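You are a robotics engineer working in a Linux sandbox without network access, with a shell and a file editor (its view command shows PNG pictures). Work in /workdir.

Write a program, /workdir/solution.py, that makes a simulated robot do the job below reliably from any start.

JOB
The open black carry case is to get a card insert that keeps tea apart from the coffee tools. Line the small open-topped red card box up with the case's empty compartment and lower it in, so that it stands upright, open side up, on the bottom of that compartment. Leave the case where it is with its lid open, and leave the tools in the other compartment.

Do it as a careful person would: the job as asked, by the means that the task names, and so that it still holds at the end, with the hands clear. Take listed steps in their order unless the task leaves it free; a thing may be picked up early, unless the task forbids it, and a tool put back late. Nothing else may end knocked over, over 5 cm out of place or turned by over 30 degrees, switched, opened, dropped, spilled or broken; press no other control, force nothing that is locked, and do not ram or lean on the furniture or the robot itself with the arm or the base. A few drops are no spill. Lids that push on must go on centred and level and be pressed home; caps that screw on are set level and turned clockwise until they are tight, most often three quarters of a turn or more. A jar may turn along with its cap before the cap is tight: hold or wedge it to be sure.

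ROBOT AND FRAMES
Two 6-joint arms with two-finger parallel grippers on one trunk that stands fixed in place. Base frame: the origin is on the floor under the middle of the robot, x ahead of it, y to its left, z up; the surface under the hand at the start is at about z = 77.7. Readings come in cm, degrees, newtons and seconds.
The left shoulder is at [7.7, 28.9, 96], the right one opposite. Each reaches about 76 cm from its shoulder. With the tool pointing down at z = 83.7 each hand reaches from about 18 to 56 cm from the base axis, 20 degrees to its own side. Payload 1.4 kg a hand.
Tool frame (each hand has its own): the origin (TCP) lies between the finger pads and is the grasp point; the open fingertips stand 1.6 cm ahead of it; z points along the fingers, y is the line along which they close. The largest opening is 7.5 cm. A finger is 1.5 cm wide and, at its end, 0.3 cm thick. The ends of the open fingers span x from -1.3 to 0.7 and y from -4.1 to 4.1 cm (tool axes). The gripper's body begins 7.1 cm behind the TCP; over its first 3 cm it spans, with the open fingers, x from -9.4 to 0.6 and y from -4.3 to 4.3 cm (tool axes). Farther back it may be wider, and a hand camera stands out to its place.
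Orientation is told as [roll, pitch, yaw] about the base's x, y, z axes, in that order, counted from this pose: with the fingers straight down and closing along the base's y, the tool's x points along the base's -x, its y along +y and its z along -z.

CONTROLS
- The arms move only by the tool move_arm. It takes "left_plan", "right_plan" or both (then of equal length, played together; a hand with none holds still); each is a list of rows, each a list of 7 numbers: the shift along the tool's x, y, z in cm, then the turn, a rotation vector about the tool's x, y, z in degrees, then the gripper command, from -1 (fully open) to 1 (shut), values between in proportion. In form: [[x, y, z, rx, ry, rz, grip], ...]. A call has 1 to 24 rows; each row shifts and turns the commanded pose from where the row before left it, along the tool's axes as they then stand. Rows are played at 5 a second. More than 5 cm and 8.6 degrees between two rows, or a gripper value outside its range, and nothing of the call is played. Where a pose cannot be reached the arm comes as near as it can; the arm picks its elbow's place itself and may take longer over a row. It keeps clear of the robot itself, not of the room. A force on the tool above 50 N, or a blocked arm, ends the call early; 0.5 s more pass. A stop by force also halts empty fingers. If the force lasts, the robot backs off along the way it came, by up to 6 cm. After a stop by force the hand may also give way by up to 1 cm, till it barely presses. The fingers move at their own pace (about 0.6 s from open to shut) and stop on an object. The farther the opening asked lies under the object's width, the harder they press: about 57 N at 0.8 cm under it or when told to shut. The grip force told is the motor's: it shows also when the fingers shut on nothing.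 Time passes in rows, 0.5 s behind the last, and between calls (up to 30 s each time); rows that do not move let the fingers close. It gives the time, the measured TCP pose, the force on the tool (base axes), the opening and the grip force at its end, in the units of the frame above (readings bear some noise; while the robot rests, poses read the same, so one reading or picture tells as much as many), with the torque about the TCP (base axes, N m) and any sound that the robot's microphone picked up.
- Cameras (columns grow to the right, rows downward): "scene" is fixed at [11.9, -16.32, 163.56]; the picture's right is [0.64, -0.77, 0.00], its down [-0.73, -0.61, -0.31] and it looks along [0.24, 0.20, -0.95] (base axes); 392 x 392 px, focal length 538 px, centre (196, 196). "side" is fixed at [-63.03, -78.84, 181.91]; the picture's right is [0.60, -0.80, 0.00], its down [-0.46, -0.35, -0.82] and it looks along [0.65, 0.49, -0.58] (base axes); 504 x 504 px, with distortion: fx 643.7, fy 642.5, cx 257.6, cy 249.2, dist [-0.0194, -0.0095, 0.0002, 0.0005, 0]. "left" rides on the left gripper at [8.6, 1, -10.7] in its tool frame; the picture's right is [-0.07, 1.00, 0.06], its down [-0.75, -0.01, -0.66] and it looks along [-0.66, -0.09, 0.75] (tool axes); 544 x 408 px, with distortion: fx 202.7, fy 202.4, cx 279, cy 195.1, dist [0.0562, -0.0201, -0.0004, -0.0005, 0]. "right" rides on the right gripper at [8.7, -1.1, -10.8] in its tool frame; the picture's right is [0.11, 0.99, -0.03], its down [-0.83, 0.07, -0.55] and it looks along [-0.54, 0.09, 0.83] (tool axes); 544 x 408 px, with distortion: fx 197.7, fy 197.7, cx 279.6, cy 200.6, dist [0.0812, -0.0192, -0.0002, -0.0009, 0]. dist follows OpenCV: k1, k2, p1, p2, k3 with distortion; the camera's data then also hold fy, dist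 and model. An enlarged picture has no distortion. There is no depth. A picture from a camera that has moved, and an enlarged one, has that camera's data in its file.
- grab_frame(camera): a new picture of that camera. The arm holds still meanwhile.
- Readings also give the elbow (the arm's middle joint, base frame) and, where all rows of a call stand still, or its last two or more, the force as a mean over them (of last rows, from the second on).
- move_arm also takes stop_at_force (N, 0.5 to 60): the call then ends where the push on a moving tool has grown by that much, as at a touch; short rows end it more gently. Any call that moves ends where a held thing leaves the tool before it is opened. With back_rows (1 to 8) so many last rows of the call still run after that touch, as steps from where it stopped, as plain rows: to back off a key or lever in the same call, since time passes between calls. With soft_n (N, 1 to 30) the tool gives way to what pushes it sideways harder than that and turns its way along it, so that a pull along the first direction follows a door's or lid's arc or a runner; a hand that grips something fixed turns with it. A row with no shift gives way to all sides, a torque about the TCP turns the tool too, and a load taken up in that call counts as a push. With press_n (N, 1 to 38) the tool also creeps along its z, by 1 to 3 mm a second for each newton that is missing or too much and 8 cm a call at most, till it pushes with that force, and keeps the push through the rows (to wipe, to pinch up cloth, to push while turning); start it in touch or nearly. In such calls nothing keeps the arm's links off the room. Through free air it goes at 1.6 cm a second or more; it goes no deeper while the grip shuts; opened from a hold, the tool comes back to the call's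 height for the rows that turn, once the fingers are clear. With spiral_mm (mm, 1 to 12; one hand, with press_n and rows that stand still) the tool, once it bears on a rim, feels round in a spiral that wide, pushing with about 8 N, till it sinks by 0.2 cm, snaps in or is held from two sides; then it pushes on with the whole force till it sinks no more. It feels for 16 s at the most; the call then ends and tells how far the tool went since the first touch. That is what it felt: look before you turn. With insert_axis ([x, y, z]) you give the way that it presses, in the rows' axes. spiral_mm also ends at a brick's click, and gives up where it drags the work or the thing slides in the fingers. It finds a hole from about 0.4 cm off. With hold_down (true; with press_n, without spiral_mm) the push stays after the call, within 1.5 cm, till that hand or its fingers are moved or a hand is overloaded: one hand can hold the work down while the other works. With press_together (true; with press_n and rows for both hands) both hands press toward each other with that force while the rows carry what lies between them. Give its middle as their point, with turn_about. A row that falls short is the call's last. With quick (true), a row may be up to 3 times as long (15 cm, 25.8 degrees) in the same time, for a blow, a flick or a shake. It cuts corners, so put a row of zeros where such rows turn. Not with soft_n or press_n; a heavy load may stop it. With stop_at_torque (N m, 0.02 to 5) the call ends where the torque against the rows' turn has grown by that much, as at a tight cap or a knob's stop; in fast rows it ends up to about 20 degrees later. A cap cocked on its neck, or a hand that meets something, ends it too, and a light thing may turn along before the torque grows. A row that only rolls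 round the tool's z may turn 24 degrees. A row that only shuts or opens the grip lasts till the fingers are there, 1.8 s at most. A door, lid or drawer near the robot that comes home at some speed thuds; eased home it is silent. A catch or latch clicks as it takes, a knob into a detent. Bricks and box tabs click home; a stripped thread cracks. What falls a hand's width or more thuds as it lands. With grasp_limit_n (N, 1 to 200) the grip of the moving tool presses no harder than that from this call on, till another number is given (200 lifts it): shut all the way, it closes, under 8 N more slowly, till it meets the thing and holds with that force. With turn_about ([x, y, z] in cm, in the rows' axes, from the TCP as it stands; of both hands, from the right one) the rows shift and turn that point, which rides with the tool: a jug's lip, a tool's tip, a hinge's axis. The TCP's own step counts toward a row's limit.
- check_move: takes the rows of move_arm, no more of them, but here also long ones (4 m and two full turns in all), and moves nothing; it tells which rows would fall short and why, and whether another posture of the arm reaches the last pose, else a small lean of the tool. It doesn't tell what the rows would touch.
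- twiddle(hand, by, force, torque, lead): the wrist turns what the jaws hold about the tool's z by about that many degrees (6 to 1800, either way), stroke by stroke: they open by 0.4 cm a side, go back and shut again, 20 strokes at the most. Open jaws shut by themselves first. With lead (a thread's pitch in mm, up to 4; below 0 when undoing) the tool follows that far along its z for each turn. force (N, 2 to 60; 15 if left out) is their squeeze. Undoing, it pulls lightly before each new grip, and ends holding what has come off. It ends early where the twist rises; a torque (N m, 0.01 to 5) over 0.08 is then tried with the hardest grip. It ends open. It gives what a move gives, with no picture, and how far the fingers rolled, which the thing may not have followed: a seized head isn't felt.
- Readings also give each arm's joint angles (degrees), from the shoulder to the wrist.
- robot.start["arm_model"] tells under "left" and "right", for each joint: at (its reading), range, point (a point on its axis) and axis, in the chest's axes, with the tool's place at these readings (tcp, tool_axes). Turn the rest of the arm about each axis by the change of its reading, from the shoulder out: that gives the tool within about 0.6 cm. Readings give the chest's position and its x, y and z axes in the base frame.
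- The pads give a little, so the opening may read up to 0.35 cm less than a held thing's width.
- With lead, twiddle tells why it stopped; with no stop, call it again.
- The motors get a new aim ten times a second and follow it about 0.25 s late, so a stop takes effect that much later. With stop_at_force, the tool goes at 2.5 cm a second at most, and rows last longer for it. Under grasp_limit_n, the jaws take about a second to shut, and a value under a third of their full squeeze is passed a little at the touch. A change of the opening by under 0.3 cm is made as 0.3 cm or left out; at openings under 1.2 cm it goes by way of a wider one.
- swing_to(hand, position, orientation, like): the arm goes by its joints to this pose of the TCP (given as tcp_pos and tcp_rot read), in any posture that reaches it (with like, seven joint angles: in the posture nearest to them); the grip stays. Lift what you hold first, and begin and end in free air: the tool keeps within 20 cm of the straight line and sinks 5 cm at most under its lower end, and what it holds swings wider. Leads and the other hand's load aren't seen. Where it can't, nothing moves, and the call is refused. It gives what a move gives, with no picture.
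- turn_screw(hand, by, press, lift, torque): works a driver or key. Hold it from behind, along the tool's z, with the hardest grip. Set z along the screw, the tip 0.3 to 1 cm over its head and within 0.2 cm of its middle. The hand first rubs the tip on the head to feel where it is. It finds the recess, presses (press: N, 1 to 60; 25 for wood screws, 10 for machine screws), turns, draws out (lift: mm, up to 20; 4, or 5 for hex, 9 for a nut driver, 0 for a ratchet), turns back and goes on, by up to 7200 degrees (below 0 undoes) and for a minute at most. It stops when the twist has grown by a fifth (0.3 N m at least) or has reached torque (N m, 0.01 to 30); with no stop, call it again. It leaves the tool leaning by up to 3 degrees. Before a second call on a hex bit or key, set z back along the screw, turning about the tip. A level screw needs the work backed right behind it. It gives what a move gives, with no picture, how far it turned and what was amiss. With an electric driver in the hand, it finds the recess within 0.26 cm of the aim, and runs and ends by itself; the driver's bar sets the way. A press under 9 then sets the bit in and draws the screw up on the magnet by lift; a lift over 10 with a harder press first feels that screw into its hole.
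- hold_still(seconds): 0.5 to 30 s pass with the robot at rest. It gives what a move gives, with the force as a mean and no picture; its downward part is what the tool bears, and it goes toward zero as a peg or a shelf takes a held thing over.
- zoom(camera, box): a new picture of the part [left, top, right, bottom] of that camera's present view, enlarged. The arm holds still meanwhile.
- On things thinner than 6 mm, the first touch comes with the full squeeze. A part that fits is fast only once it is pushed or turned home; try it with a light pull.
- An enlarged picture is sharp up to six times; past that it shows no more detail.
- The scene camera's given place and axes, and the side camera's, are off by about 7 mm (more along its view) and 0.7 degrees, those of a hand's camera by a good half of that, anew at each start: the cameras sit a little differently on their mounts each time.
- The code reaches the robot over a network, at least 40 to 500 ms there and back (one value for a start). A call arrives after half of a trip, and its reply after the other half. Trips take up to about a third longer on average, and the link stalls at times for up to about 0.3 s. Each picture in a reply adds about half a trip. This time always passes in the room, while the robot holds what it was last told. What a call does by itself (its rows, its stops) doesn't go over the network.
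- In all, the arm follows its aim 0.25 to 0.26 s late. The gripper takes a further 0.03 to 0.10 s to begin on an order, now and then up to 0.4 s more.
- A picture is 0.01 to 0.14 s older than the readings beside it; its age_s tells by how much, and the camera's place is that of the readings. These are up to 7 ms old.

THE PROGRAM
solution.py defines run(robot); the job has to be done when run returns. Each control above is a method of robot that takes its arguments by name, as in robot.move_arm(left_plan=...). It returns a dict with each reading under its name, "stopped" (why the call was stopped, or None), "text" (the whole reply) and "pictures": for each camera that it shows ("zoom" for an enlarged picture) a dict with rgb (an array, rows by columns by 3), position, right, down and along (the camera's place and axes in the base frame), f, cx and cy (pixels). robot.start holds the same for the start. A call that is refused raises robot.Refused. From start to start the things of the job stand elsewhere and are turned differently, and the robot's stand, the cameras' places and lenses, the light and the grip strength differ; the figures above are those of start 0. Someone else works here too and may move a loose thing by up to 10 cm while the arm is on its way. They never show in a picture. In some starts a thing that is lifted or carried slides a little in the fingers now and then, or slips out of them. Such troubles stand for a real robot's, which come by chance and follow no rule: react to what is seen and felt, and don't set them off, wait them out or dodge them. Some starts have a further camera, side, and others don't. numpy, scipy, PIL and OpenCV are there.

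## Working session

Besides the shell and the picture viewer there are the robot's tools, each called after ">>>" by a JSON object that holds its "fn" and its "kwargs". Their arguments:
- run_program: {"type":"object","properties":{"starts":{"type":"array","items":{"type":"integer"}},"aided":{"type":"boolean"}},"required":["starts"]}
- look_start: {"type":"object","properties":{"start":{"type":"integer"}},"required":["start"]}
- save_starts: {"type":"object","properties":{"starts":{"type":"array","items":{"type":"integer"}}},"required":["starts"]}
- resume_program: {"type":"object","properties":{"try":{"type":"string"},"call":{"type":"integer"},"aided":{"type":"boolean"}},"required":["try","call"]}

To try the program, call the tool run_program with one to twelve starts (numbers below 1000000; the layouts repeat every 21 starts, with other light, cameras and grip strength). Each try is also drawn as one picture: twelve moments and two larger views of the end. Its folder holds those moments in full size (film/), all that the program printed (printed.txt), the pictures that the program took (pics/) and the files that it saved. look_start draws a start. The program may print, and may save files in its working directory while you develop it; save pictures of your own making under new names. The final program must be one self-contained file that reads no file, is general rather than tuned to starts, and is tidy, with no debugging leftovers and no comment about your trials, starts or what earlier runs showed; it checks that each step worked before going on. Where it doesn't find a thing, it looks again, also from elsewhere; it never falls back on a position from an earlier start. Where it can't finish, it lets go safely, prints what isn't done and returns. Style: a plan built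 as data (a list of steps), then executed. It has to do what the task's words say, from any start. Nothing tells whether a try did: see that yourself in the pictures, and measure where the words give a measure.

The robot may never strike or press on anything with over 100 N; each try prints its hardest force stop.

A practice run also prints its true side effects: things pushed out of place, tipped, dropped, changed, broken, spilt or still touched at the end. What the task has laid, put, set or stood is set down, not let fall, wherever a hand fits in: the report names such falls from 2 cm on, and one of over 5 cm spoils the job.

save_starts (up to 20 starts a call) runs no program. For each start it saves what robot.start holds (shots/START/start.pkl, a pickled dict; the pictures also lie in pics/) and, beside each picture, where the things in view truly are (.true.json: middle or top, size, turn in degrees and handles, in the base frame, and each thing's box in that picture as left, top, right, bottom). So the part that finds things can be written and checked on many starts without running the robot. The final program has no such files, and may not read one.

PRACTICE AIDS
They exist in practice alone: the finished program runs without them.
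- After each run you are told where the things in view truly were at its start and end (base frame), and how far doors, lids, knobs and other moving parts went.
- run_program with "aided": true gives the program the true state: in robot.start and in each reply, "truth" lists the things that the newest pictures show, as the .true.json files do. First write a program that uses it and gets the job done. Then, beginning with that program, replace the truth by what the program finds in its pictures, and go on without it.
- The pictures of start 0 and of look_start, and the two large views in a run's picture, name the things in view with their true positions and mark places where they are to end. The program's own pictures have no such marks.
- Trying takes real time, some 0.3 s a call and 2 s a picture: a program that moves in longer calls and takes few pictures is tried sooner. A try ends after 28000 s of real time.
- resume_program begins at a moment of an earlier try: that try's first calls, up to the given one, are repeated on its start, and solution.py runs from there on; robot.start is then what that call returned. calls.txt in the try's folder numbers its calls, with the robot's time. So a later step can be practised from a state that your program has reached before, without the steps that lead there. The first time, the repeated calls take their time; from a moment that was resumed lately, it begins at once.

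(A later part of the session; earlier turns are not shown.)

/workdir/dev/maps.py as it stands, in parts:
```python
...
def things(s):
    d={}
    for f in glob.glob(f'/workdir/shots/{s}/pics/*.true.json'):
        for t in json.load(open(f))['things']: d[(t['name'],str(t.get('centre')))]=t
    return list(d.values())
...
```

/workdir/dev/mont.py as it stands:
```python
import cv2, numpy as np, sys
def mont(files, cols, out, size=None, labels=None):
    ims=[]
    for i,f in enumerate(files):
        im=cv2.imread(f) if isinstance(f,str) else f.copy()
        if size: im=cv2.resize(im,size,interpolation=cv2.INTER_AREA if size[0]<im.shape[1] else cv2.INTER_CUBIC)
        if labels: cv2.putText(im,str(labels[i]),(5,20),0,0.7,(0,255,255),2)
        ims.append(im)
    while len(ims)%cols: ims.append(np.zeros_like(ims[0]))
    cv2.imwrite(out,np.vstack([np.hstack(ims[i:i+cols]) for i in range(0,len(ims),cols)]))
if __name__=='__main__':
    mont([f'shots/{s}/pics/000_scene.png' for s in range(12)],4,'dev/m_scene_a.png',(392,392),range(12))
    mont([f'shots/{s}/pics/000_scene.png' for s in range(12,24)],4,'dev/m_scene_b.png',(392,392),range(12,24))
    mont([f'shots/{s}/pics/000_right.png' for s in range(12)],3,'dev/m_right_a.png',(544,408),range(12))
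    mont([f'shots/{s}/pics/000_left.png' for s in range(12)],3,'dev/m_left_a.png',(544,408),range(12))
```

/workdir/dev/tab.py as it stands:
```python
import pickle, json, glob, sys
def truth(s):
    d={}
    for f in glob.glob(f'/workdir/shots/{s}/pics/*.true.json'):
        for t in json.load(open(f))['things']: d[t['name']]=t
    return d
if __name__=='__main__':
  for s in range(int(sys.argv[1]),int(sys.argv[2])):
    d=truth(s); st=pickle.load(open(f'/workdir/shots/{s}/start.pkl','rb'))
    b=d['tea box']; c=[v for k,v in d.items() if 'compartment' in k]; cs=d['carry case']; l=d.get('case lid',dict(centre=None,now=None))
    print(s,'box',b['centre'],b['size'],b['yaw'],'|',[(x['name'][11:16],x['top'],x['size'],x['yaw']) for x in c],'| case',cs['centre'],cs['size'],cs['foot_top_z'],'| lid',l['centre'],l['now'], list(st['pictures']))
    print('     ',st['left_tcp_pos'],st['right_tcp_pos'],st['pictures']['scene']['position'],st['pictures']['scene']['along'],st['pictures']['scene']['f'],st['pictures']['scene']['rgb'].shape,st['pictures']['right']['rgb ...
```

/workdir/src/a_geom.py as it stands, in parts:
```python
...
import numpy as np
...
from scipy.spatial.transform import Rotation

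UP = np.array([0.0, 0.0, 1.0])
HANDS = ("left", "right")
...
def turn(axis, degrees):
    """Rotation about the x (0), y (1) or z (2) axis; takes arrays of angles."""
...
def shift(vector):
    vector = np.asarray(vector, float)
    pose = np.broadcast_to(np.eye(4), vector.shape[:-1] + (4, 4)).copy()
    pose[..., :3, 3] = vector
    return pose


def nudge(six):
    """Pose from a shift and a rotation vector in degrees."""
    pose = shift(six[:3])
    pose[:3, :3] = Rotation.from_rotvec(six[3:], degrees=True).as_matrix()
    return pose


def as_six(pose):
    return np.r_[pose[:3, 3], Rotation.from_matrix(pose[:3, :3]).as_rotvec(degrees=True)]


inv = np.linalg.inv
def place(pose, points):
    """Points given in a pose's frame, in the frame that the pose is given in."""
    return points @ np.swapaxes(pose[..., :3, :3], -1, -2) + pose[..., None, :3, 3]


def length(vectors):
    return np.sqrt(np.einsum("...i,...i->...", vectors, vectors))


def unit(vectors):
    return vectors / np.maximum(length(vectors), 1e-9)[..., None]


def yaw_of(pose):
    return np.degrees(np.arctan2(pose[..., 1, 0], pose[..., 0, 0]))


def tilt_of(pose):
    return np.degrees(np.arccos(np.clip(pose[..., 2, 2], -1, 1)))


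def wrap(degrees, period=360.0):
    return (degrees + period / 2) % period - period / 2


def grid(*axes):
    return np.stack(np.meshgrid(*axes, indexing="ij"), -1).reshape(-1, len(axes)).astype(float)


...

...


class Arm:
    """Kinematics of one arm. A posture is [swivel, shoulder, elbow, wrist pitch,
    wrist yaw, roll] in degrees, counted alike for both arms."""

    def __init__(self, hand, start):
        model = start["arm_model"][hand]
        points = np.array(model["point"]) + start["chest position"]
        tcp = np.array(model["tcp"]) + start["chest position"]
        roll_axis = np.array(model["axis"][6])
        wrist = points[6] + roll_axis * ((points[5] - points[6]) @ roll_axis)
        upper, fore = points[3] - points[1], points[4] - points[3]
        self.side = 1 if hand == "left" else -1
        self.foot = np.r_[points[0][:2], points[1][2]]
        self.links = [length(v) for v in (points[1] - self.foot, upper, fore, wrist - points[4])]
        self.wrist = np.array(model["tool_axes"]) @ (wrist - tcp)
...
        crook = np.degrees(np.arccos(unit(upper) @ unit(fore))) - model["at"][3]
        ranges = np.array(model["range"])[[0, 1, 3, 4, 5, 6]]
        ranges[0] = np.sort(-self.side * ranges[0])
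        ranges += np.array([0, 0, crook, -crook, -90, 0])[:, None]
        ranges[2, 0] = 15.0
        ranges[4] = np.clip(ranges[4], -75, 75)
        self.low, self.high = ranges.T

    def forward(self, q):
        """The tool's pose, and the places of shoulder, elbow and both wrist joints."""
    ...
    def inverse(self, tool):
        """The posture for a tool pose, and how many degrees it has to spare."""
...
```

```bash
cd /workdir; cat >> src/a_geom.py <<'E'

    def balls(self, q, opening, load=None):
        """Centres and radii of balls that cover fingers, hand and arm, in that order,
        and last the load (balls in the tool's frame)."""
        fingers = [(x, side * (opening / 2 + y), z, r) for x, y, z, r in FINGER_BALLS for side in (-1, 1)]
        hand = np.array(fingers + HAND_BALLS + [(*(self.camera + (0.6, 0, -0.8)), 1.9)])
        tool, joints = self.forward(q)
        shoulder, elbow, knuckle, wrist = np.moveaxis(joints, -2, 0)
        across = turn(2, q[..., 0])[..., :3, 1]
        fore = unit(knuckle - elbow)
        crook = elbow + 5.8 * np.cross(fore, across) + 1.4 * fore
        motor = wrist + 5.6 * np.cross(unit(wrist - knuckle), across)
        arm = [(motor, 3.4), (wrist, 3.6), ((wrist + knuckle) / 2, 4.2), (knuckle, 4.2)]
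        arm += [(crook + (knuckle - crook) * t, 3.2) for t in np.linspace(0, 0.84, 6)]
        arm += [(shoulder + (elbow - shoulder) * t, 3.9) for t in (0.25, 0.5, 0.75, 1)]
        centres = [place(tool, hand[:, :3]), np.stack([centre for centre, _ in arm], -2)]
        radii = [hand[:, 3], [radius for _, radius in arm]]
        if load is not None:
            centres.append(place(tool, load[:, :3]))
            radii.append(load[:, 3])
        return np.concatenate(centres, -2), np.concatenate(radii)
E
python3 - <<'E'
p='/workdir/src/a_geom.py'; s=open(p).read()
s=s.replace('''class Arm:
''','''# Balls (x, y, z, radius) in the tool's frame; a finger's y counts from its pad.
FINGER_BALLS = [(-0.3, 0.1, 0.6, 1.0), (-0.7, 0.6, -2.4, 1.4), (-1.2, 1.0, -5.4, 2.0),
                (-4.4, 1.1, -6.0, 1.8), (-7.6, 1.1, -6.6, 1.7)]
HAND_BALLS = [(x, y, -8.6, 2.3) for x in (-1.5, -7.3) for y in (-2.3, 2.3)] + [
    (-4.4, 0, -11.0, 3.3), (-4.4, 0, -14.0, 3.3), (-8.0, 0, -10.8, 2.0), (1.5, 0, -11.4, 1.4), (5.0, 0, -11.4, 1.4)]


class Arm:
''')
s=s.replace('''        crook = np.degrees(np.arccos(unit(upper)''','''        self.camera = np.array(model["tool_axes"]) @ (start["pictures"][hand]["position"] - tcp)
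        crook = np.degrees(np.arccos(unit(upper)''')
s=s.replace("from scipy import ndimage\n","from scipy import ndimage, optimize\n")
open(p,'w').write(s)
E
cat > src/b_room.py <<'E'


# ---------------------------------------------------------------- things

# Proportions of the things; their size and the table's height are measured at each start.
# Box frame: middle of its bottom, x along its length.
# Case frame: middle of its bottom, x along the hinge, y toward the hinge.
BOX_HALF_LENGTH, BOX_HALF_WIDTH, BOX_HEIGHT = 7.0, 3.3, 7.8
CASE_HALF, CASE_CORNER, CASE_WALL = np.array([15.5, 10.5]), 3.8, 1.3
CASE_HEIGHT, CASE_FLOOR, CASE_CONTENTS, LID_DEPTH = 5.1, 0.8, 4.4, 3.6
COMPARTMENT_MIDDLE, COMPARTMENT_HALF = 7.6, np.array([6.6, 9.0])
BOX_CORNERS = grid((-BOX_HALF_LENGTH, BOX_HALF_LENGTH), (-BOX_HALF_WIDTH, BOX_HALF_WIDTH), (0, BOX_HEIGHT))
BOX_BALLS = np.vstack([grid((-6.3, 0, 6.3), (-2.6, 2.6), (0.8, 7.0), (1.0,)), grid((-3.4, 3.4), (0,), (3.9,), (3.9,))])


@dataclass
class Case:
    pose: np.ndarray
    size: float
    lid_angle: float = 105.0

    @property
    def table(self):
        return self.pose[2, 3]

    def seat(self, side, offset=0.0):
        """Pose of the box standing in one compartment, shifted along the hinge."""
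        return self.pose @ shift([side * COMPARTMENT_MIDDLE * self.size + offset, 0, CASE_FLOOR * self.size]) @ turn(2, 90)


def lid_frame(angle):
    """Middle of the lid's rim in the case's frame, with z into the lid."""
    hinge = np.array([0, CASE_HALF[1] + 0.1, CASE_HEIGHT + 0.1])
    return shift(hinge) @ turn(0, -angle) @ shift([0, -hinge[1], 0])


# ---------------------------------------------------------------- clearance

def outline_distance(points, half, corner=0.0):
    """Signed distance in x and y from a rectangle with round corners."""
    x, y = (np.abs(points[..., k]) - half[k] + corner for k in (0, 1))
    return np.hypot(np.maximum(x, 0), np.maximum(y, 0)) + np.minimum(np.maximum(x, y), 0) - corner


def prism_distance(sideways, z, low, high):
    upward = np.maximum(low - z, z - high)
    return np.hypot(np.maximum(sideways, 0), np.maximum(upward, 0)) + np.minimum(np.maximum(sideways, upward), 0)


class Room:
    """What an arm has to keep clear of. Away from the box, the case and the ground
    between them and the robot, the table is taken to be full of tall things."""
    CLUTTER_HEIGHT = 24.0
    MAP_ORIGIN, MAP_SIZE = np.array([-30.0, -110.0]), (160, 220)

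    def __init__(self, case, box_places, other_arm=None):
        self.case, self.other_arm = case, other_arm
        angles = np.linspace(0, 2 * np.pi, 24)
        ring = 11.5 * np.c_[np.cos(angles), np.sin(angles)]
        round_case = place(case.pose, grid((-19, 19), (-14, 19), (0,)) * case.size)[:, :2]
        outline = np.vstack([round_case, [(6, -42), (6, 42)]] + [spot[:2] + ring for spot in box_places])
        free = np.zeros(self.MAP_SIZE, np.uint8)
        cv2.fillConvexPoly(free, cv2.convexHull(np.int32(np.round(outline - self.MAP_ORIGIN)[:, ::-1])), 1)
        free[:int(26 - self.MAP_ORIGIN[0])] = 1
        self.free = ndimage.gaussian_filter(
            ndimage.distance_transform_edt(free) - ndimage.distance_transform_edt(1 - free), 1)

    def gaps(self, centres, radii, box=None):
        """For each ball, its gap to the lid, to low things, to the robot and to the clutter."""
        size = self.case.size
        local = place(inv(self.case.pose), centres) / size
        edge = outline_distance(local, CASE_HALF, CASE_CORNER)
        wall = np.abs(edge + CASE_WALL / 2) - CASE_WALL / 2
        height = local[..., 2]
        low = np.minimum(prism_distance(wall, height, -9, CASE_HEIGHT), prism_distance(edge, height, -9, CASE_CONTENTS))
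        low = np.minimum(low, height)
        if box is not None:
            inside = place(inv(box), centres) / size
            edge = outline_distance(inside, (BOX_HALF_LENGTH, BOX_HALF_WIDTH))
            low = np.minimum(low, prism_distance(edge, inside[..., 2], 0, BOX_HEIGHT))

        local = place(inv(lid_frame(self.case.lid_angle)), local)
        edge = outline_distance(local, CASE_HALF + 0.2, CASE_CORNER)
        wall = np.abs(edge + CASE_WALL / 2) - CASE_WALL / 2
        lid = np.minimum(prism_distance(wall, local[..., 2], 0, LID_DEPTH),
                         prism_distance(edge, local[..., 2], LID_DEPTH - 1.2, LID_DEPTH))
        lid = np.minimum(lid, length(local - (0, CASE_HALF[1] + 0.8, 1.2)) - 1.5)

        robot = prism_distance(outline_distance(centres, (15.5, 45)), centres[..., 2], 78, 87)
        robot = np.minimum(robot, length(centres[..., :2] - (-6, 0)) - 5)
        if self.other_arm is not None:
            others, other_radii = self.other_arm
            squares = (centres ** 2).sum(-1)[..., None] + (others ** 2).sum(-1) - 2 * centres @ others.T
            robot = np.minimum(robot, (np.sqrt(np.abs(squares)) - other_radii).min(-1))

        cells = np.moveaxis(centres[..., :2] - self.MAP_ORIGIN, -1, 0)
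        aside = ndimage.map_coordinates(self.free, cells, order=1, mode="nearest")
        clutter = prism_distance(aside, height * size, -99, self.CLUTTER_HEIGHT * size)
        return lid * size - radii, low * size - radii, robot - radii, clutter - radii


def lack(have, want):
    return np.maximum(want - have, 0) ** 2


# ---------------------------------------------------------------- grasps

PINCH_DEPTH = 1.3       # of the TCP under the rim
PICK_OPENING, RELEASE_OPENING = 4.0, 2.4
HOVER = 6.5             # of the hand over the grasp, and of the box over its seat
FINGERTIPS, FINGERS = 4, 2 * len(FINGER_BALLS)


@dataclass
class Grasp:
    """A way to move the box: the hand, its pose in the box's frame, and the box's
    pose before and after (the box looks the same turned by half a turn)."""
    hand: str
    tool: np.ndarray
    source: np.ndarray
    target: np.ndarray
    cost: float


def pinches(size):
    """Tool poses that pinch a wall of the box, leaning in that wall's plane, and how poor each is."""
    poses, costs = [], []
    for lean in range(-15, 56, 5):
        depth = PINCH_DEPTH + 0.4 * np.sin(np.radians(abs(lean)))
        for side in (-1, 1):
            for heading, half, along, cost in ((90, BOX_HALF_LENGTH, 0, 0.0), (0, BOX_HALF_WIDTH, 0, 1.0),
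                                               (0, BOX_HALF_WIDTH, -2.5, 3.0)):
                sunk = depth - (0.02 * max(lean - 25, 0) if heading else 0)
                spot = [along - 0.3 + 0.01 * lean, side * (half * size - 0.25), BOX_HEIGHT * size - sunk]
                poses.append(turn(2, heading) @ shift(spot) @ turn(1, 180 - lean))
                costs.append(cost + ((lean - 5) / 20) ** 2 + lack(40, lean) / 80)
    return np.array(poses), np.array(costs)


def station_cost(arm, room, boxes, tools, opening):
    """How awkward it is to hold the box by these tool poses, at these poses and over them."""
    total = 0.0
    for height in (0.0, HOVER):
        q, spare = arm.inverse(shift(height * UP) @ boxes @ tools)
        cost = np.full(spare.shape, np.inf)
        reached = spare > 1
        lid, low, robot, clutter = room.gaps(*arm.balls(q[reached], opening))
        lid, low = lid[..., FINGERTIPS:].min(-1, initial=99), low[..., FINGERTIPS:].min(-1, initial=99)
        cost[reached] = (0.4 * lack(lid, 4) + 4 * lack(lid, 2) + 1.5 * lack(low, 2) + 20 * lack(low, 0.5)
                         + lack(robot.min(-1, initial=99), 4) + 0.1 * lack(clutter.min(-1, initial=99), 1)
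                         + 0.04 * lack(spare[reached], 10) + 0.002 * lack(q[reached][..., 2], 45))
        total = total + cost
    return total


def either_way(poses):
    poses = np.reshape(poses, (-1, 4, 4))
    return np.concatenate([poses, poses @ turn(2, 180)])


def choose_grasp(arms, room, box, seats, seat_costs, stopovers):
    """The best grasp that takes the box to one of the seats or, where that is much
    more awkward than two moves, to a stopover on the table."""
    tools, tool_costs = pinches(room.case.size)
    sources, seats = either_way(box), either_way(seats)
    pick, put = {}, {}
    for hand, arm in arms.items():
        pick[hand] = station_cost(arm, room, sources[:, None], tools, PICK_OPENING) + tool_costs / 2
        put[hand] = station_cost(arm, room, seats[:, None], tools, RELEASE_OPENING) + tool_costs / 2
        put[hand] += np.tile(seat_costs, 2)[:, None]

    def best(targets, costs):
        options = []
        for hand in arms:
            total = pick[hand].min(0) + costs[hand]
            target, tool = np.unravel_index(total.argmin(), total.shape)
            options.append(Grasp(hand, tools[tool], sources[pick[hand][:, tool].argmin()], targets[target], total.min()))
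        return min(options, key=lambda grasp: grasp.cost)

    direct = best(seats, put)
    if direct.cost < 12 or not len(stopovers):
        return direct
    spots = either_way(stopovers)
    there = {hand: station_cost(arm, room, spots[:, None], tools, PICK_OPENING) + tool_costs / 2
             for hand, arm in arms.items()}
    onward = np.min([(there[hand] + put[hand].min(0)).min(1) for hand in arms], 0).reshape(2, -1).min(0)
    onward = np.tile(onward + 8 + 0.3 * length(stopovers[:, :3, 3] - box[:3, 3]), 2)
    relay = best(spots, {hand: there[hand] + onward[:, None] for hand in arms})
    return min(direct, relay, key=lambda grasp: grasp.cost)


def stopovers_near(room, spot):
    """Poses on the table near a spot where the box has stood, no nearer to the table's front."""
    size = room.case.size
    cells = grid((0, 2, 4, 7), (-3, 0, 3, 6, 9), np.arange(0, 180, 15))
    poses = shift(np.c_[cells[:, :2] + spot[:2], np.full(len(cells), room.case.table)]) @ turn(2, cells[:, 2])
    centres = place(poses, BOX_BALLS[:, :3] * size)
    lid, _, _, clutter = room.gaps(centres, BOX_BALLS[:, 3])
    tray = outline_distance(place(inv(room.case.pose), centres), CASE_HALF * size, CASE_CORNER) - BOX_BALLS[:, 3]
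    return poses[(np.minimum(lid, tray).min(-1) > 2.5) & (clutter.min(-1) > 0)]


# ---------------------------------------------------------------- paths

JOINT_REACH = np.radians([45.0, 40.0, 35.0, 22.0, 17.0, 12.0])     # cm per degree


def resample(path, count):
    run = np.r_[0, np.cumsum(length(np.diff(path, axis=0) * JOINT_REACH) + 1e-6)]
    return np.stack([np.interp(np.linspace(0, run[-1], count), run, joint) for joint in np.transpose(path)], -1)


def plan_path(arm, room, start, goal, opening, box=None, held=None):
    """Postures from start to goal that keep clear of the room and of a standing box.
    A held box (its pose in the tool's frame) is kept low and upright.
    Also gives the smallest gap on the way, beyond what the ends have."""
    count, stiffness = 28, 0.15
    load = None
    if held is not None:
        load = np.c_[place(held, BOX_BALLS[:, :3] * room.case.size), BOX_BALLS[:, 3]]

    def trouble(q):
        lid, low, robot, clutter = room.gaps(*arm.balls(q, opening, load), box)
        cost = (0.5 * lack(lid, 4.5) + 3 * lack(lid, 2) + lack(low, 3) + 3 * lack(low, 1.5)
                + lack(robot, 4) + 0.1 * lack(clutter, 1)).sum(-1)
        cost += 0.2 * (lack(q - arm.low, 7) + lack(arm.high - q, 7)).sum(-1)
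        if held is not None:
            pose = arm.forward(q)[0] @ held
            cost += 0.02 * lack(5, tilt_of(pose)) + 0.1 * (pose[..., 2, 3] - room.case.table)
        return cost

    def total(flat):
        inner = flat.reshape(-1, 6) / JOINT_REACH
        steps = np.diff(np.vstack([start, inner, goal]), axis=0) * JOINT_REACH
        costs = trouble(inner[:, None] + np.vstack([np.zeros(6), np.diag(0.01 / JOINT_REACH)]))
        slope = (costs[:, 1:] - costs[:, :1]) / 0.01 + 2 * stiffness * (steps[:-1] - steps[1:])
        return costs[:, 0].sum() + stiffness * (steps ** 2).sum(), slope.ravel()

    def narrowest(path):
        gaps = np.min(room.gaps(*arm.balls(resample(path, 120), opening, load), box)[:3], (0, 2))
        return gaps.min() + max(2 - min(gaps[0], gaps[-1]), 0) if arm.spare(path[1:-1]).min() > -1 else -np.inf

    random = np.random.default_rng(0)
    share = random.uniform(0.15, 0.85, (1500, 1))
    tools = shift(random.normal(0, 10, (1500, 3)) + 4 * UP) @ arm.forward(start + share * (goal - start))[0]
    detours, spare = arm.inverse(tools)
    usable = np.flatnonzero((spare > 3) & (trouble(detours) < 25))
    drafts = [resample([start, goal], count)]
    for pair in random.choice(usable, (160, 2)) if len(usable) else []:
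        drafts.append(resample([start, *detours[pair[np.argsort(share[pair, 0])]], goal], count))
    drafts = np.array(drafts)
    ranks = trouble(drafts).sum(-1) + stiffness * ((np.diff(drafts, axis=1) * JOINT_REACH) ** 2).sum((1, 2))
    results = []
    for draft in drafts[np.argsort(ranks)[:5]]:
        found = optimize.minimize(total, (draft[1:-1] * JOINT_REACH).ravel(), jac=True, method="L-BFGS-B",
                                  options={"maxiter": 70})
        path = np.vstack([start, found.x.reshape(-1, 6) / JOINT_REACH, goal])
        results.append((path, narrowest(path)))
        if results[-1][1] > 1.8:
            break
    return max(results, key=lambda result: result[1])
E
cat > dev/common.py <<'E'
import sys,pickle,time,glob,os
os.environ.setdefault('OPENBLAS_NUM_THREADS','1')
sys.path.insert(0,'/workdir/dev')
from tab import truth
from mont import mont
for _f in sorted(glob.glob('/workdir/src/[a-z]_*.py')): exec(compile(open(_f).read(),_f,'exec'))
np.set_printoptions(precision=2,suppress=True,linewidth=200)
def true_poses(d):
    c=d['carry case']; b=d['tea box']; s=c['size'][0]/31
    C=shift([*c['centre'][:2],c['foot_top_z'][0]])@turn(2,c['yaw']); B=shift([*b['centre'][:2],b['centre'][2]-3.9*s])@turn(2,b['yaw'])
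    return Case(C,s),B
def start_of(k): return pickle.load(open(f'/workdir/shots/{k}/start.pkl','rb'))
E
cat > dev/feas2.py <<'E'
from common import *
for k in map(int,sys.argv[1:]):
    st=start_of(k); case,B=true_poses(truth(k)); arms={h:Arm(h,st) for h in HANDS}
    room=Room(case,[B[:3,3]]); offs=np.array([-1.6,-.8,0,.8,1.6]); t=time.time()
    g=choose_grasp(arms,room,B,[case.seat(1,o) for o in offs],offs**2,stopovers_near(room,B[:3,3])); t1=time.time()-t
    a=arms[g.hand]; txt=''
    for X,op in ((g.source,4),(g.target,2.4)):
        q,sp=a.inverse(np.array([X,shift(HOVER*UP)@X])@g.tool); G=room.gaps(*a.balls(q,op))
        txt+=' sp %4.1f gaps %s'%(sp.min(),np.array([x[:,4:].min() for x in G]).round(1))
    t=time.time(); held=inv(g.tool)
    path,gap=plan_path(a,room,a.inverse(shift(3.5*UP)@g.source@g.tool)[0],a.inverse(shift(HOVER*UP)@g.target@g.tool)[0],.3,held=held)
    P=a.forward(path)[0]@held
    print('%2d %5s cost %4.1f'%(k,g.hand,g.cost),'relay' if g.target[2,3]<case.table+.2 else '     ',g.tool[:2,3].round(0),'lean %2.0f'%(180-tilt_of(g.tool)),txt,'| gap %.1f tilt %.0f h %.0f minx %.0f  %.1fs %.1fs'%(gap,tilt_of(P).max(),P[:,2,3].max()-case.table,P[:,0,3].min(),t1,time.time()-t))
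E
cd dev; python3 feas2.py $(seq 0 20)
```

```text
 0 right cost  0.3       [ 7. -0.] lean 15  sp 39.0 gaps [ 7.  10.1  9.4  0.5] sp 25.5 gaps [ 4.2  5.7 10.  15.1] | gap 2.4 tilt 11 h 12 minx 22  0.0s 0.4s
 1  left cost  0.1       [-6. -0.] lean 10  sp 25.6 gaps [3.7 9.7 8.7 8.8] sp 34.1 gaps [14.1  5.5  9.3  9.6] | gap 2.8 tilt 7 h 9 minx 37  0.0s 0.3s
 2  left cost  1.6       [-0. -3.] lean 20  sp 29.9 gaps [21.6  9.1  8.5  6.3] sp 52.5 gaps [ 6.2  5.5 10.3 11.6] | gap 2.8 tilt 6 h 8 minx 42  0.0s 0.3s
 3  left cost  1.3       [-6. -0.] lean 20  sp 32.6 gaps [20.6  8.4  8.7  9.1] sp 25.0 gaps [2.7 5.4 8.5 4.7] | gap 2.8 tilt 5 h 8 minx 49  0.0s 0.3s
 4  left cost  4.1       [ 0. -3.] lean 40  sp 24.9 gaps [12.4  7.   7.9  7.2] sp 40.0 gaps [ 9.6  4.1 10.3  8.8] | gap 2.1 tilt 10 h 9 minx 36  0.0s 0.3s
 5  left cost  2.0       [ 6. -0.] lean 30  sp 27.3 gaps [18.7  4.8  8.2  8. ] sp 16.6 gaps [12.8  5.2  7.8  6.7] | gap 2.7 tilt 3 h 8 minx 55  0.0s 0.3s
 6  left cost  0.0       [-6. -0.] lean  5  sp 27.2 gaps [19.   8.6  9.4 10. ] sp 21.1 gaps [12.   5.4  9.3 15.6] | gap 2.8 tilt 6 h 8 minx 42  0.0s 0.3s
 7  left cost  2.7       [-6. -0.] lean 25  sp 25.7 gaps [24.2  8.8  8.2  7.1] sp 35.9 gaps [2.  5.2 8.8 5.8] | gap 2.8 tilt 4 h 8 minx 45  0.0s 0.3s
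 8  left cost  1.4       [ 6. -0.] lean 10  sp 14.4 gaps [8.3 8.6 7.2 7.3] sp 41.8 gaps [ 3.3  5.  10.1  4.9] | gap 2.7 tilt 6 h 8 minx 45  0.0s 0.3s
 9 right cost  0.3       [-6. -0.] lean 15  sp 48.4 gaps [10.1  4.6  9.4  9.2] sp 24.1 gaps [13.4  5.4  8.  14.7] | gap 2.6 tilt 6 h 8 minx 43  0.0s 0.3s
10 right cost  1.6       [-7. -0.] lean 25  sp 51.0 gaps [24.   9.9 11.4  5.9] sp 13.2 gaps [14.9  5.5  9.  13.9] | gap 2.6 tilt 6 h 9 minx 45  0.0s 0.3s
11  left cost  3.9       [ 0. -3.] lean 35  sp 14.3 gaps [18.7  3.2  7.8  7.7] sp 38.4 gaps [ 8.9  5.1  9.  13.3] | gap 2.7 tilt 6 h 8 minx 49  0.0s 0.3s
12  left cost  3.5       [-7.  0.] lean 40  sp 19.1 gaps [17.4  2.8  7.9  9.2] sp 41.8 gaps [3.4 3.8 9.1 8.1] | gap 2.7 tilt 6 h 8 minx 51  0.0s 0.3s
13  left cost  0.0       [ 6. -0.] lean  5  sp 16.5 gaps [5.8 5.4 8.9 9.4] sp 40.9 gaps [12.4  5.4 10.2 14.5] | gap 2.8 tilt 6 h 8 minx 39  0.0s 0.3s
14  left cost  1.3       [-7. -0.] lean 25  sp 56.0 gaps [19.8  5.4 10.2  8.3] sp 26.1 gaps [3.2 5.3 8.7 6. ] | gap 2.8 tilt 4 h 8 minx 37  0.0s 0.4s
15  left cost  0.0       [ 7. -0.] lean  5  sp 13.4 gaps [11.7  8.4  9.5  7.3] sp 26.5 gaps [14.1  5.8 11.2 16.3] | gap 2.6 tilt 6 h 9 minx 41  0.0s 0.4s
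16  left cost  5.5       [0. 3.] lean 45  sp 19.8 gaps [18.3  6.4  8.9 10.1] sp 46.2 gaps [12.9  2.9 10.  15.3] | gap 2.6 tilt 5 h 9 minx 52  0.0s 0.4s
17  left cost  0.2       [ 7. -0.] lean 10  sp  8.9 gaps [20.   8.  11.2 10.1] sp 16.4 gaps [15.6  5.8 10.   3.1] | gap 2.6 tilt 5 h 9 minx 39  0.0s 0.4s
18  left cost  0.5       [ 6. -0.] lean 15  sp 26.4 gaps [19.5  8.9  9.3  9.1] sp 18.6 gaps [12.3  5.4  8.   3.9] | gap 2.7 tilt 5 h 8 minx 37  0.0s 0.3s
19  left cost 10.3       [-7.  0.] lean 50  sp  8.3 gaps [13.3  0.9  8.1  9.5] sp 26.4 gaps [ 2.5  1.8  9.  10.6] | gap 2.6 tilt 5 h 9 minx 52  0.0s 0.3s
20 right cost  6.4       [-6.  0.] lean 40  sp 31.9 gaps [ 1.8  7.1  9.7 12.1] sp 31.7 gaps [ 3.4  3.7  8.3 12.5] | gap 2.4 tilt 6 h 8 minx 42  0.0s 0.4s
```

```bash
cd /workdir; df -h . | tail -1; sed -i 's/0.4 \* lack(lid, 4) + 4 \* lack(lid, 2)/0.4 * lack(lid, 5) + 4 * lack(lid, 2)/' src/b_room.py
cat > src/d_motion.py <<'E'


# ---------------------------------------------------------------- motion

FULL_OPENING = 7.5


class Setback(Exception):
    """A step did not work."""


class Body:
    """The robot, with its latest readings and with what each hand was last told."""

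    def __init__(self, robot):
        self.robot, self.readings = robot, robot.start
        self.arms = {hand: Arm(hand, robot.start) for hand in HANDS}
        self.aim = {hand: self.tool(hand) for hand in HANDS}
        self.opening = {hand: min(self.width(hand), FULL_OPENING) for hand in HANDS}

    def tool(self, hand):
        roll, pitch, yaw = self.readings[hand + "_tcp_rot"]
        return shift(self.readings[hand + "_tcp_pos"]) @ turn(2, yaw) @ turn(1, pitch) @ turn(0, roll) @ turn(1, 180)

    def posture(self, hand):
        return self.arms[hand].inverse(self.tool(hand))[0]

    def width(self, hand):
        return self.readings[hand + "_width"]

    def balls(self, hand):
        return self.arms[hand].balls(self.posture(hand), self.width(hand))

    def rows_through(self, hand, poses, pace):
        """Rows of at most `pace` cm that lead the hand's aim through the poses."""
        grip = 1 - 2 * self.opening[hand] / FULL_OPENING
        rows, here = [], self.aim[hand]
        for pose in poses:
            way = as_six(inv(here) @ pose)
            count = int(max(length(way[:3]) / pace, length(way[3:]) / min(4 * pace, 7.5))) + 1
            marks = [nudge(way * k / count) for k in range(count + 1)]
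            rows += [[*as_six(inv(a) @ b).tolist(), grip] for a, b in zip(marks, marks[1:])]
            here = pose
        return rows

    def play(self, routes, pace=2.0, **options):
        """Leads each hand through its poses. Gives the reason if the robot stopped on the way."""
        plans = {hand: self.rows_through(hand, poses, pace) for hand, poses in routes.items()}
        count = max(map(len, plans.values()))
        for rows in plans.values():
            rows += [[0.0] * 6 + rows[-1][6:]] * (count - len(rows))
        for first in range(0, count, 24):
            part = {hand + "_plan": rows[first:first + 24] for hand, rows in plans.items()}
            self.readings = self.robot.move_arm(**part, **options)
            reason = self.readings["stopped"] or ("out of reach" in self.readings["text"] and "out of reach")
            for hand in plans:
                for row in part[hand + "_plan"]:
                    self.aim[hand] = self.tool(hand) if reason else self.aim[hand] @ nudge(np.array(row[:6]))
            if reason:
                return reason
        return None

    def move(self, hand, poses, pace=2.0, **options):
        reason = self.play({hand: poses}, pace, **options)
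        if reason:
            raise Setback(f"the {hand} arm stopped: {reason}")

    def settle(self, hand, target, within=0.2, pace=1.0):
        """Goes straight to the target, and aims past it until the soft joints have got there."""
        arm = self.arms[hand]
        wanted, spare = arm.inverse(target)
        if spare < -1:
            raise Setback(f"the {hand} hand can't reach its place")
        near = length(as_six(inv(self.tool(hand)) @ target)[:3]) < 2
        lead = arm.inverse(self.aim[hand])[0] - self.posture(hand) if near else np.zeros(6)
        for _ in range(7):
            before = self.posture(hand)
            self.move(hand, [arm.forward(np.clip(wanted + lead, arm.low + 1, arm.high - 1))[0]], pace)
            off = as_six(inv(target) @ self.tool(hand))
            if length(off[:3]) < within and length(off[3:]) < 1.5:
                return
            missing = wanted - self.posture(hand)
            stuck = np.abs(self.posture(hand) - before) < 0.03
            lead = np.where((lead * missing < 0) & (np.abs(missing) > 0.12), 0.3 * lead, lead)
            lead = np.clip(lead + missing * np.where(stuck, 1.6, 1.0), -3, 3)
        if length(off[:3]) > 0.8:
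            raise Setback(f"something holds the {hand} hand back")

    def set_opening(self, hand, opening, **options):
        self.opening[hand] = opening
        self.play({hand: [self.aim[hand]] * 2}, **options)
E
cat > solution.py <<'E'
import sys; sys.path.insert(0,'/workdir/dev')
from common import *
def park_pose(hand):
    side=1 if hand=='left' else -1
    return shift([23,side*31,112])@turn(2,-side*32)@turn(1,150)
def run(robot):
    st=robot.start; body=Body(robot); rec=[]; T={t['name']:t for t in st['truth']}
    def keep(r):
        for t in r['truth']: T[t['name']]=t
        return r
    def zoom(cam,base,X,rad):
        d=X-base['position']; z=d@base['along']; u=base['cx']+base['f']*(d@base['right'])/z; v=base['cy']+base['f']*(d@base['down'])/z
        H,W=base['rgb'].shape[:2]; hh=min(rad*base['f']/z,H/2); hw=hh*W/H; u=np.clip(u,hw,W-hw); v=np.clip(v,hh,H-hh)
        return keep(robot.zoom(camera=cam,box=[int(u-hw),int(v-hh),int(u+hw),int(v+hh)]))['pictures']['zoom']
    base=dict(st['pictures'])
    def look(tag,full,zooms=(),X=None,rad=0,extra=None):
        pics=[]
        for c in full:
            base[c]=keep(robot.grab_frame(camera=c))['pictures'][c]; pics.append((c,base[c]))
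        for c in zooms: pics.append((c,zoom(c,base[c],X,rad)))
        rec.append(dict(tag=tag,pics=pics,readings={k:v for k,v in body.readings.items() if k not in('pictures','truth')},truth=dict(T),extra=extra))
        b=T['tea box']; print(tag,body.readings['t'],b['centre'],b['yaw'],b['tilt'],T['carry case']['centre'],body.width('left'),body.width('right'))
    try:
        routes={}
        for h in HANDS:
            t=body.tool(h); a=body.arms[h]; poses=[]; sw=body.posture(h)[0]
            for z in np.arange(t[2,3],113,1.0)[1:]:
                c=shift([t[0,3],t[1,3],z])@turn(2,sw)@turn(1,-np.arange(0,60.))@turn(2,-sw)@turn(1,180)
                poses.append(c[np.argmax(a.inverse(c)[1]>5)])
            routes[h]=poses[::-2][::-1]
        print(body.play(routes,3))
        print(body.play({h:body.arms[h].forward(np.linspace(body.arms[h].inverse(body.aim[h])[0],body.arms[h].inverse(park_pose(h))[0],9))[0][1:] for h in HANDS},3.5))
        print([body.tool(h)[:3,3] for h in HANDS],body.posture('left'))
        look('survey',['scene','left','right'])
        case,B=true_poses(T)
        look('zoomcase',[],['scene','left','right'],case.pose[:3,3]+8*UP,26); look('zoombox',[],['scene','left','right'],B[:3,3]+4*UP,13)
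        room=Room(case,[B[:3,3]]); offs=np.array([-1.6,-.8,0,.8,1.6])
        g=choose_grasp(body.arms,room,B,[case.seat(1,o) for o in offs],offs**2,[])
        h=g.hand; o=HANDS[h=='left']; a=body.arms[h]; room.other_arm=body.balls(o)
        print(h,g.cost,g.tool[:3,3],180-tilt_of(g.tool))
        def travel(goal,**kw):
            path,gap=plan_path(a,room,body.posture(h),a.inverse(goal)[0],body.opening[h],**kw); print('gap',gap)
            body.move(h,a.forward(path[1:])[0],3)
        body.opening[h]=PICK_OPENING
        travel(shift(HOVER*UP)@g.source@g.tool,box=B); body.settle(h,shift(HOVER*UP)@g.source@g.tool,.4)
        ex=dict(hand=h,tool=g.tool,source=g.source,target=g.target)
        look('hover',[h],['scene'],B[:3,3]+4*UP,16,ex)
        B2=true_poses(T)[1]; S=min(either_way(B2),key=lambda p:abs(wrap(yaw_of(p)-yaw_of(g.source))))
        if length(B2[:3,3]-B[:3,3])>1:
            print('MOVED',B2[:3,3]-B[:3,3],yaw_of(B2)-yaw_of(B)); body.settle(h,shift(HOVER*UP)@S@g.tool,.4)
        body.settle(h,S@g.tool); look('at',[h],['scene'],B[:3,3]+4*UP,16,ex)
        body.set_opening(h,0,grasp_limit_n=15)
        body.settle(h,shift(3.5*UP)@S@g.tool,.6); look('lifted',[h],extra=ex)
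        travel(shift(HOVER*UP)@g.target@g.tool,held=inv(g.tool))
        X=g.target[:3,3]+4*UP; fix=np.zeros(3)
        for tag,z in (('over',HOVER),('half',2.0),('seated',0)):
            body.settle(h,shift(z*UP+fix)@g.target@g.tool); look(tag,[h],['scene',o],X,22,ex)
            e=g.target[:3,3]+z*UP-true_poses(T)[1][:3,3]; fix=fix+e; print('   err',e,wrap(T['tea box']['yaw']-yaw_of(g.target),180))
        body.set_opening(h,RELEASE_OPENING)
        body.settle(h,shift(HOVER*UP+fix)@g.target@g.tool,1); look('left',[h],extra=ex)
        travel(park_pose(h),box=g.target)
        look('final',['left','right'],['scene'],X,22)
    except Setback as e:
        print('SETBACK',e,body.readings['text']); look('setback',['scene','left','right'])
    finally:
        pickle.dump(dict(start={k:v for k,v in st.items()},rec=rec),open('rec.pkl','wb'))
E
```

```text
/dev/vda        252G  1.6G   80G   2% /
```

>>> {"fn": "run_program", "kwargs": {"starts": [0,8], "aided": true}}

```text
start 0: the program ran to its end; ended at 73 s after 55 calls; force stops 0; side effects: none; picture: runs/005_start0/film.png
truly, at the start (base frame, cm): tea box middle [39.4, -21.5, 81.7], turned 52.0 degrees; carry case right compartment top [40.8, 5.2, 78.5], turned -169.0 degrees; carry case middle [48.7, 6.8, 80.3], turned -169.0 degrees; case lid middle [52.0, -9.5, 92.9], turned to 105.0 degrees (shut 0.0, open 105.0); dosing funnel middle [57.5, 4.9, 80.2], turned -166.0 degrees; coffee scoop middle [55.4, 12.4, 79.6], turned -161.0 degrees; zip slider middle [58.1, 20.8, 82.3], slid to 23.93 (shut 0.0, open 23.9); press lever middle [60.5, -42.5, 103.1], turned to -0.0 degrees (shut 0.0, open 110.0); press piston middle [64.8, -36.4, 95.3], slid to -0.0 (shut -0.1, open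 8.9); brew cylinder middle [64.5, -36.7, 94.0], turned -124.0 degrees; filter basket middle [64.1, -34.1, 89.7], turned 107.0 degrees; lever espresso press middle [62.1, -40.4, 91.8], turned -125.0 degrees; cut glass bowl middle [63.8, -36.3, 81.8], turned -97.0 degrees; rubber cup pad middle [64.4, -37.1, 78.6], turned -125.0 degrees; glass carafe middle [37.2, -63.8, 86.5], turned -62.0 degrees; dial middle [66.7, 32.8, 82.6], turned to 0.0 degrees (shut 0.0, open 355.0)
truly, at the end (base frame, cm): tea box middle [41.4, 5.7, 82.5], turned 101.0 degrees; carry case right compartment top [40.8, 5.2, 78.5], turned -169.0 degrees; press lever middle [60.5, -42.5, 103.1], turned to -0.0 degrees (shut 0.0, open 110.0); case lid middle [52.0, -9.5, 92.9], turned to 105.0 degrees (shut 0.0, open 105.0); carry case middle [48.7, 6.8, 80.3], turned -169.0 degrees; zip slider middle [58.1, 20.8, 82.3], slid to 23.93 (shut 0.0, open 23.9); coffee scoop middle [55.4, 12.4, 79.6], turned -161.0 degrees; press piston middle [64.8, -36.4, 95.3], slid to -0.0 (shut -0.1, open 8.9); brew cylinder middle [64.5, -36.7, 94.0], turned -124.0 degrees; glass carafe middle [37.2, -63.8, 86.5], turned -62.0 degrees; dosing funnel middle [57.5, 4.9, 80.2], turned -166.0 degrees
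truly, parts that move: case lid turns from 0 (shut) to 105 (open) degrees: 105 at the start, 105 to 105 on the way, 105 at the end; zip slider slides from 0 (shut) to 239 (open) mm: 239.3 at the start, 239.3 to 239.3 on the way, 239.3 at the end; press lever turns from 0 (shut) to 110 (open) degrees: -0 at the start, -0 to -0 on the way, -0 at the end; press piston slides from -1 (shut) to 89 (open) mm: -0 at the start, -0 to -0 on the way, -0 at the end; dial turns from 0 (shut) to 355 (open) degrees: 0 at the start, 0 to 0 on the way, 0 at the end; mill crank turns from 0 (shut) to 360 (open) degrees: -0 at the start, -0 to -0 on the way, -0 at the end
None
out of reach
[array([ 30.43,  20.3 , 112.78]), array([ 26.58, -28.97, 112.12])] [-15.87  -6.25  62.6   98.87   7.66  -5.69]
survey 4.4 [39.4, -21.5, 81.7] 52.0 0 [48.7, 6.8, 80.3] 7.51 7.51
zoomcase 4.4 [39.4, -21.5, 81.7] 52.0 0 [48.7, 6.8, 80.3] 7.51 7.51
zoombox 4.4 [39.4, -21.5, 81.7] 52.0 0 [48.7, 6.8, 80.3] 7.51 7.51
right 0.6034195818869923 [ 6.98 -0.15  6.65] 15.0
gap 3.5945625997163075
hover 17.9 [39.4, -21.5, 81.7] 52.0 0 [48.7, 6.8, 80.3] 7.51 4.0
at 22.2 [39.4, -21.5, 81.7] 52.0 0 [48.7, 6.8, 80.3] 7.51 4.0
lifted 30.1 [39.2, -21.5, 86.3] 52.0 7 [48.7, 6.8, 80.3] 7.51 0.32
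gap 2.4739316042590875
over 40.4 [40.4, 5.2, 89.4] 102.0 7 [48.7, 6.8, 80.3] 7.51 0.32
   err [ 0.6   0.1  -0.35] 1.0
half 46.4 [41.1, 5.1, 84.4] 102.0 7 [48.7, 6.8, 80.3] 7.51 0.32
   err [-0.1   0.2   0.15] 1.0
seated 55.8 [41.5, 5.3, 83.3] 102.0 6 [48.7, 6.8, 80.3] 7.51 0.34
   err [-0.5   0.   -0.75] 1.0
left 62.9 [41.4, 5.7, 82.5] 101.0 0 [48.7, 6.8, 80.3] 7.51 2.45
gap 2.551314874483291
SETBACK the right arm stopped: out of reach t: 71.3
left_tcp_pos: [30.43, 20.3, 112.78]
left_tcp_rot: [-10.2, -23.9, -9.7]
left_force: [2.3, -0.6, 1.9]
left_ft_torque: [-0.01, -0.02, 0.07]
left_width: 7.51
left_gripper_force: 0.0
left_joint angles: [15.9, -6.2, 0.0, 76.2, 85.2, 82.3, 5.7]
left_elbow: [5.18, 30.21, 122.21]
right_tcp_pos: [25.16, -31.08, 112.52]
right_tcp_rot: [-3.0, -33.1, 33.3]
right_force: [0.8, -0.1, 1.0]
right_ft_torque: [0.03, -0.07, 0.0]
right_width: 2.45
right_gripper_force: 0.0
right_joint angles: [-13.2, -24.0, 0.0, 90.3, 87.3, 68.9, -40.6]
right_elbow: [-2.5, -28.0, 120.1]
right hand out of reach, approached as far as the arm can: row 4 (row 4: joint 4 at its end (1 is at the shoulder); short by 2.2 cm and 4.0 degrees)
right joints allow a turn about the tool's z of: [10.0, -80.0]
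chest position: [0.02, 0.0, 96.02]
chest axes: [[1.0, 0.0, 0.0], [0.0, 1.0, 0.0], [0.0, 0.0, 1.0]]
setback 71.3 [41.4, 5.7, 82.5] 101.0 0 [48.7, 6.8, 80.3] 7.51 2.45

start 8: the program ran to its end; ended at 41 s after 32 calls; force stops 0; side effects: tea box is still touched; picture: runs/005_start8/film.png
truly, at the start (base frame, cm): tea box middle [45.3, -14.6, 72.0], turned -67.0 degrees; carry case right compartment top [46.4, 23.2, 69.1], turned 88.0 degrees; case lid middle [31.3, 16.4, 82.0], turned to 105.0 degrees (shut 0.0, open 105.0); dosing funnel middle [42.8, 8.7, 70.8], turned 91.0 degrees; carry case middle [46.2, 16.0, 70.8], turned 88.0 degrees; coffee scoop middle [49.7, 9.0, 70.2], turned 96.0 degrees; zip slider middle [56.5, 5.0, 72.6], slid to 21.44 (shut 0.0, open 21.4); press lever middle [70.9, -26.9, 91.1], turned to -0.0 degrees (shut 0.0, open 110.0); lid middle [69.3, 1.5, 87.0], turned 29.0 degrees; press piston middle [73.4, -20.7, 84.2], slid to -0.0 (shut -0.1, open 7.9); brew cylinder middle [73.2, -21.0, 83.0], turned -112.0 degrees; long life milk carton middle [69.3, 1.5, 77.8], turned 29.0 degrees; filter basket middle [72.3, -18.8, 79.1], turned 120.0 degrees; steel milk jug middle [70.5, 20.1, 73.7], turned -64.0 degrees; lever espresso press middle [71.8, -24.7, 81.1], turned -112.0 degrees; cut glass bowl middle [72.5, -20.8, 72.0], turned -84.0 degrees
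truly, at the end (base frame, cm): tea box middle [45.3, -14.6, 72.0], turned -67.0 degrees; carry case right compartment top [46.4, 23.2, 69.1], turned 88.0 degrees; coffee scoop middle [49.7, 9.0, 70.2], turned 96.0 degrees; dosing funnel middle [42.8, 8.7, 70.8], turned 91.0 degrees; zip slider middle [56.5, 5.0, 72.6], slid to 21.44 (shut 0.0, open 21.4); carry case middle [46.2, 16.0, 70.8], turned 88.0 degrees; long life milk carton middle [69.3, 1.5, 77.8], turned 29.0 degrees; case lid middle [31.3, 16.4, 82.0], turned to 105.0 degrees (shut 0.0, open 105.0); lid middle [69.3, 1.5, 87.0], turned 29.0 degrees; cut glass bowl middle [72.5, -20.8, 72.0], turned -84.0 degrees; filter basket middle [72.3, -18.8, 79.1], turned 120.0 degrees; lever espresso press middle [71.8, -24.7, 81.1], turned -112.0 degrees; rubber cup pad middle [73.1, -21.3, 69.2], turned -112.0 degrees; brew cylinder middle [73.2, -21.0, 83.0], turned -112.0 degrees; press piston middle [73.4, -20.7, 84.2], slid to -0.0 (shut -0.1, open 7.9); press lever middle [70.9, -26.9, 91.1], turned to -0.0 degrees (shut 0.0, open 110.0)
truly, parts that move: case lid turns from 0 (shut) to 105 (open) degrees: 105 at the start, 105 to 105 on the way, 105 at the end; zip slider slides from 0 (shut) to 214 (open) mm: 214.4 at the start, 214.4 to 214.4 on the way, 214.4 at the end; press lever turns from 0 (shut) to 110 (open) degrees: -0 at the start, -0 to -0 on the way, -0 at the end; press piston slides from -1 (shut) to 79 (open) mm: -0 at the start, -0 to -0 on the way, -0 at the end
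None
out of reach
[array([ 28.28,  27.93, 112.7 ]), array([ 28.72, -27.36, 112.9 ])] [  0.62 -13.67  68.28 101.34  12.62  17.99]
survey 5.0 [45.3, -14.6, 72.0] -67.0 0 [46.2, 16.0, 70.8] 7.5 7.5
zoomcase 5.0 [45.3, -14.6, 72.0] -67.0 0 [46.2, 16.0, 70.8] 7.5 7.5
zoombox 5.0 [45.3, -14.6, 72.0] -67.0 0 [46.2, 16.0, 70.8] 7.5 7.5
left 1.6272342073750043 [ 6.23 -0.4   5.85] 10.000000000000028
gap 3.487561623825825
hover 28.0 [45.3, -14.6, 72.0] -67.0 0 [46.2, 16.0, 70.8] 4.0 7.5
SETBACK something holds the left hand back t: 39.1
left_tcp_pos: [43.56, -8.97, 75.22]
left_tcp_rot: [1.2, 10.5, -156.6]
left_force: [0.8, -2.2, 5.8]
left_ft_torque: [-0.3, 0.11, 0.02]
left_width: 4.0
left_gripper_force: 0.1
left_joint angles: [53.6, 70.4, 0.0, 48.8, 57.2, 99.9, -103.5]
left_elbow: [21.91, 8.4, 104.91]
right_tcp_pos: [28.72, -27.36, 112.89]
right_tcp_rot: [4.9, -27.1, 18.9]
right_force: [1.0, 0.4, 2.4]
right_ft_torque: [-0.03, -0.02, -0.09]
right_width: 7.5
right_gripper_force: 0.0
right_joint angles: [0.3, -12.8, 0.0, 81.1, 87.3, 76.9, -17.0]
right_elbow: [2.1, -30.02, 121.72]
left joints allow a turn about the tool's z of: [10.0, -30.0]
chest position: [-0.01, -0.01, 95.99]
chest axes: [[1.0, 0.0, 0.0001], [0.0, 1.0, 0.0], [-0.0001, 0.0, 1.0]]
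setback 39.1 [45.3, -14.6, 72.0] -67.0 0 [46.2, 16.0, 70.8] 4.0 7.5
```

```bash
cd /workdir; ls runs/005_start8/pics | grep png | tr '\n' ' '; python3 -c "
import sys,glob; sys.path.insert(0,'dev')
from mont import mont
f=[x for x in sorted(glob.glob('runs/005_start8/pics/*.png')) if '000_' not in x]
mont(f[:3]+f[9:14]+[sorted(glob.glob('runs/005_start8/film/*.png'))[-1]],3,'dev/t.png',(520,400))"
```

```text
000_left.png 000_right.png 000_scene.png 000_side.png 003_scene.png 004_left.png 005_right.png 006_zoom.png 007_zoom.png 008_zoom.png 009_zoom.png 010_zoom.png 011_zoom.png 025_left.png 026_zoom.png 036_scene.png 037_left.png 038_right.png 
```

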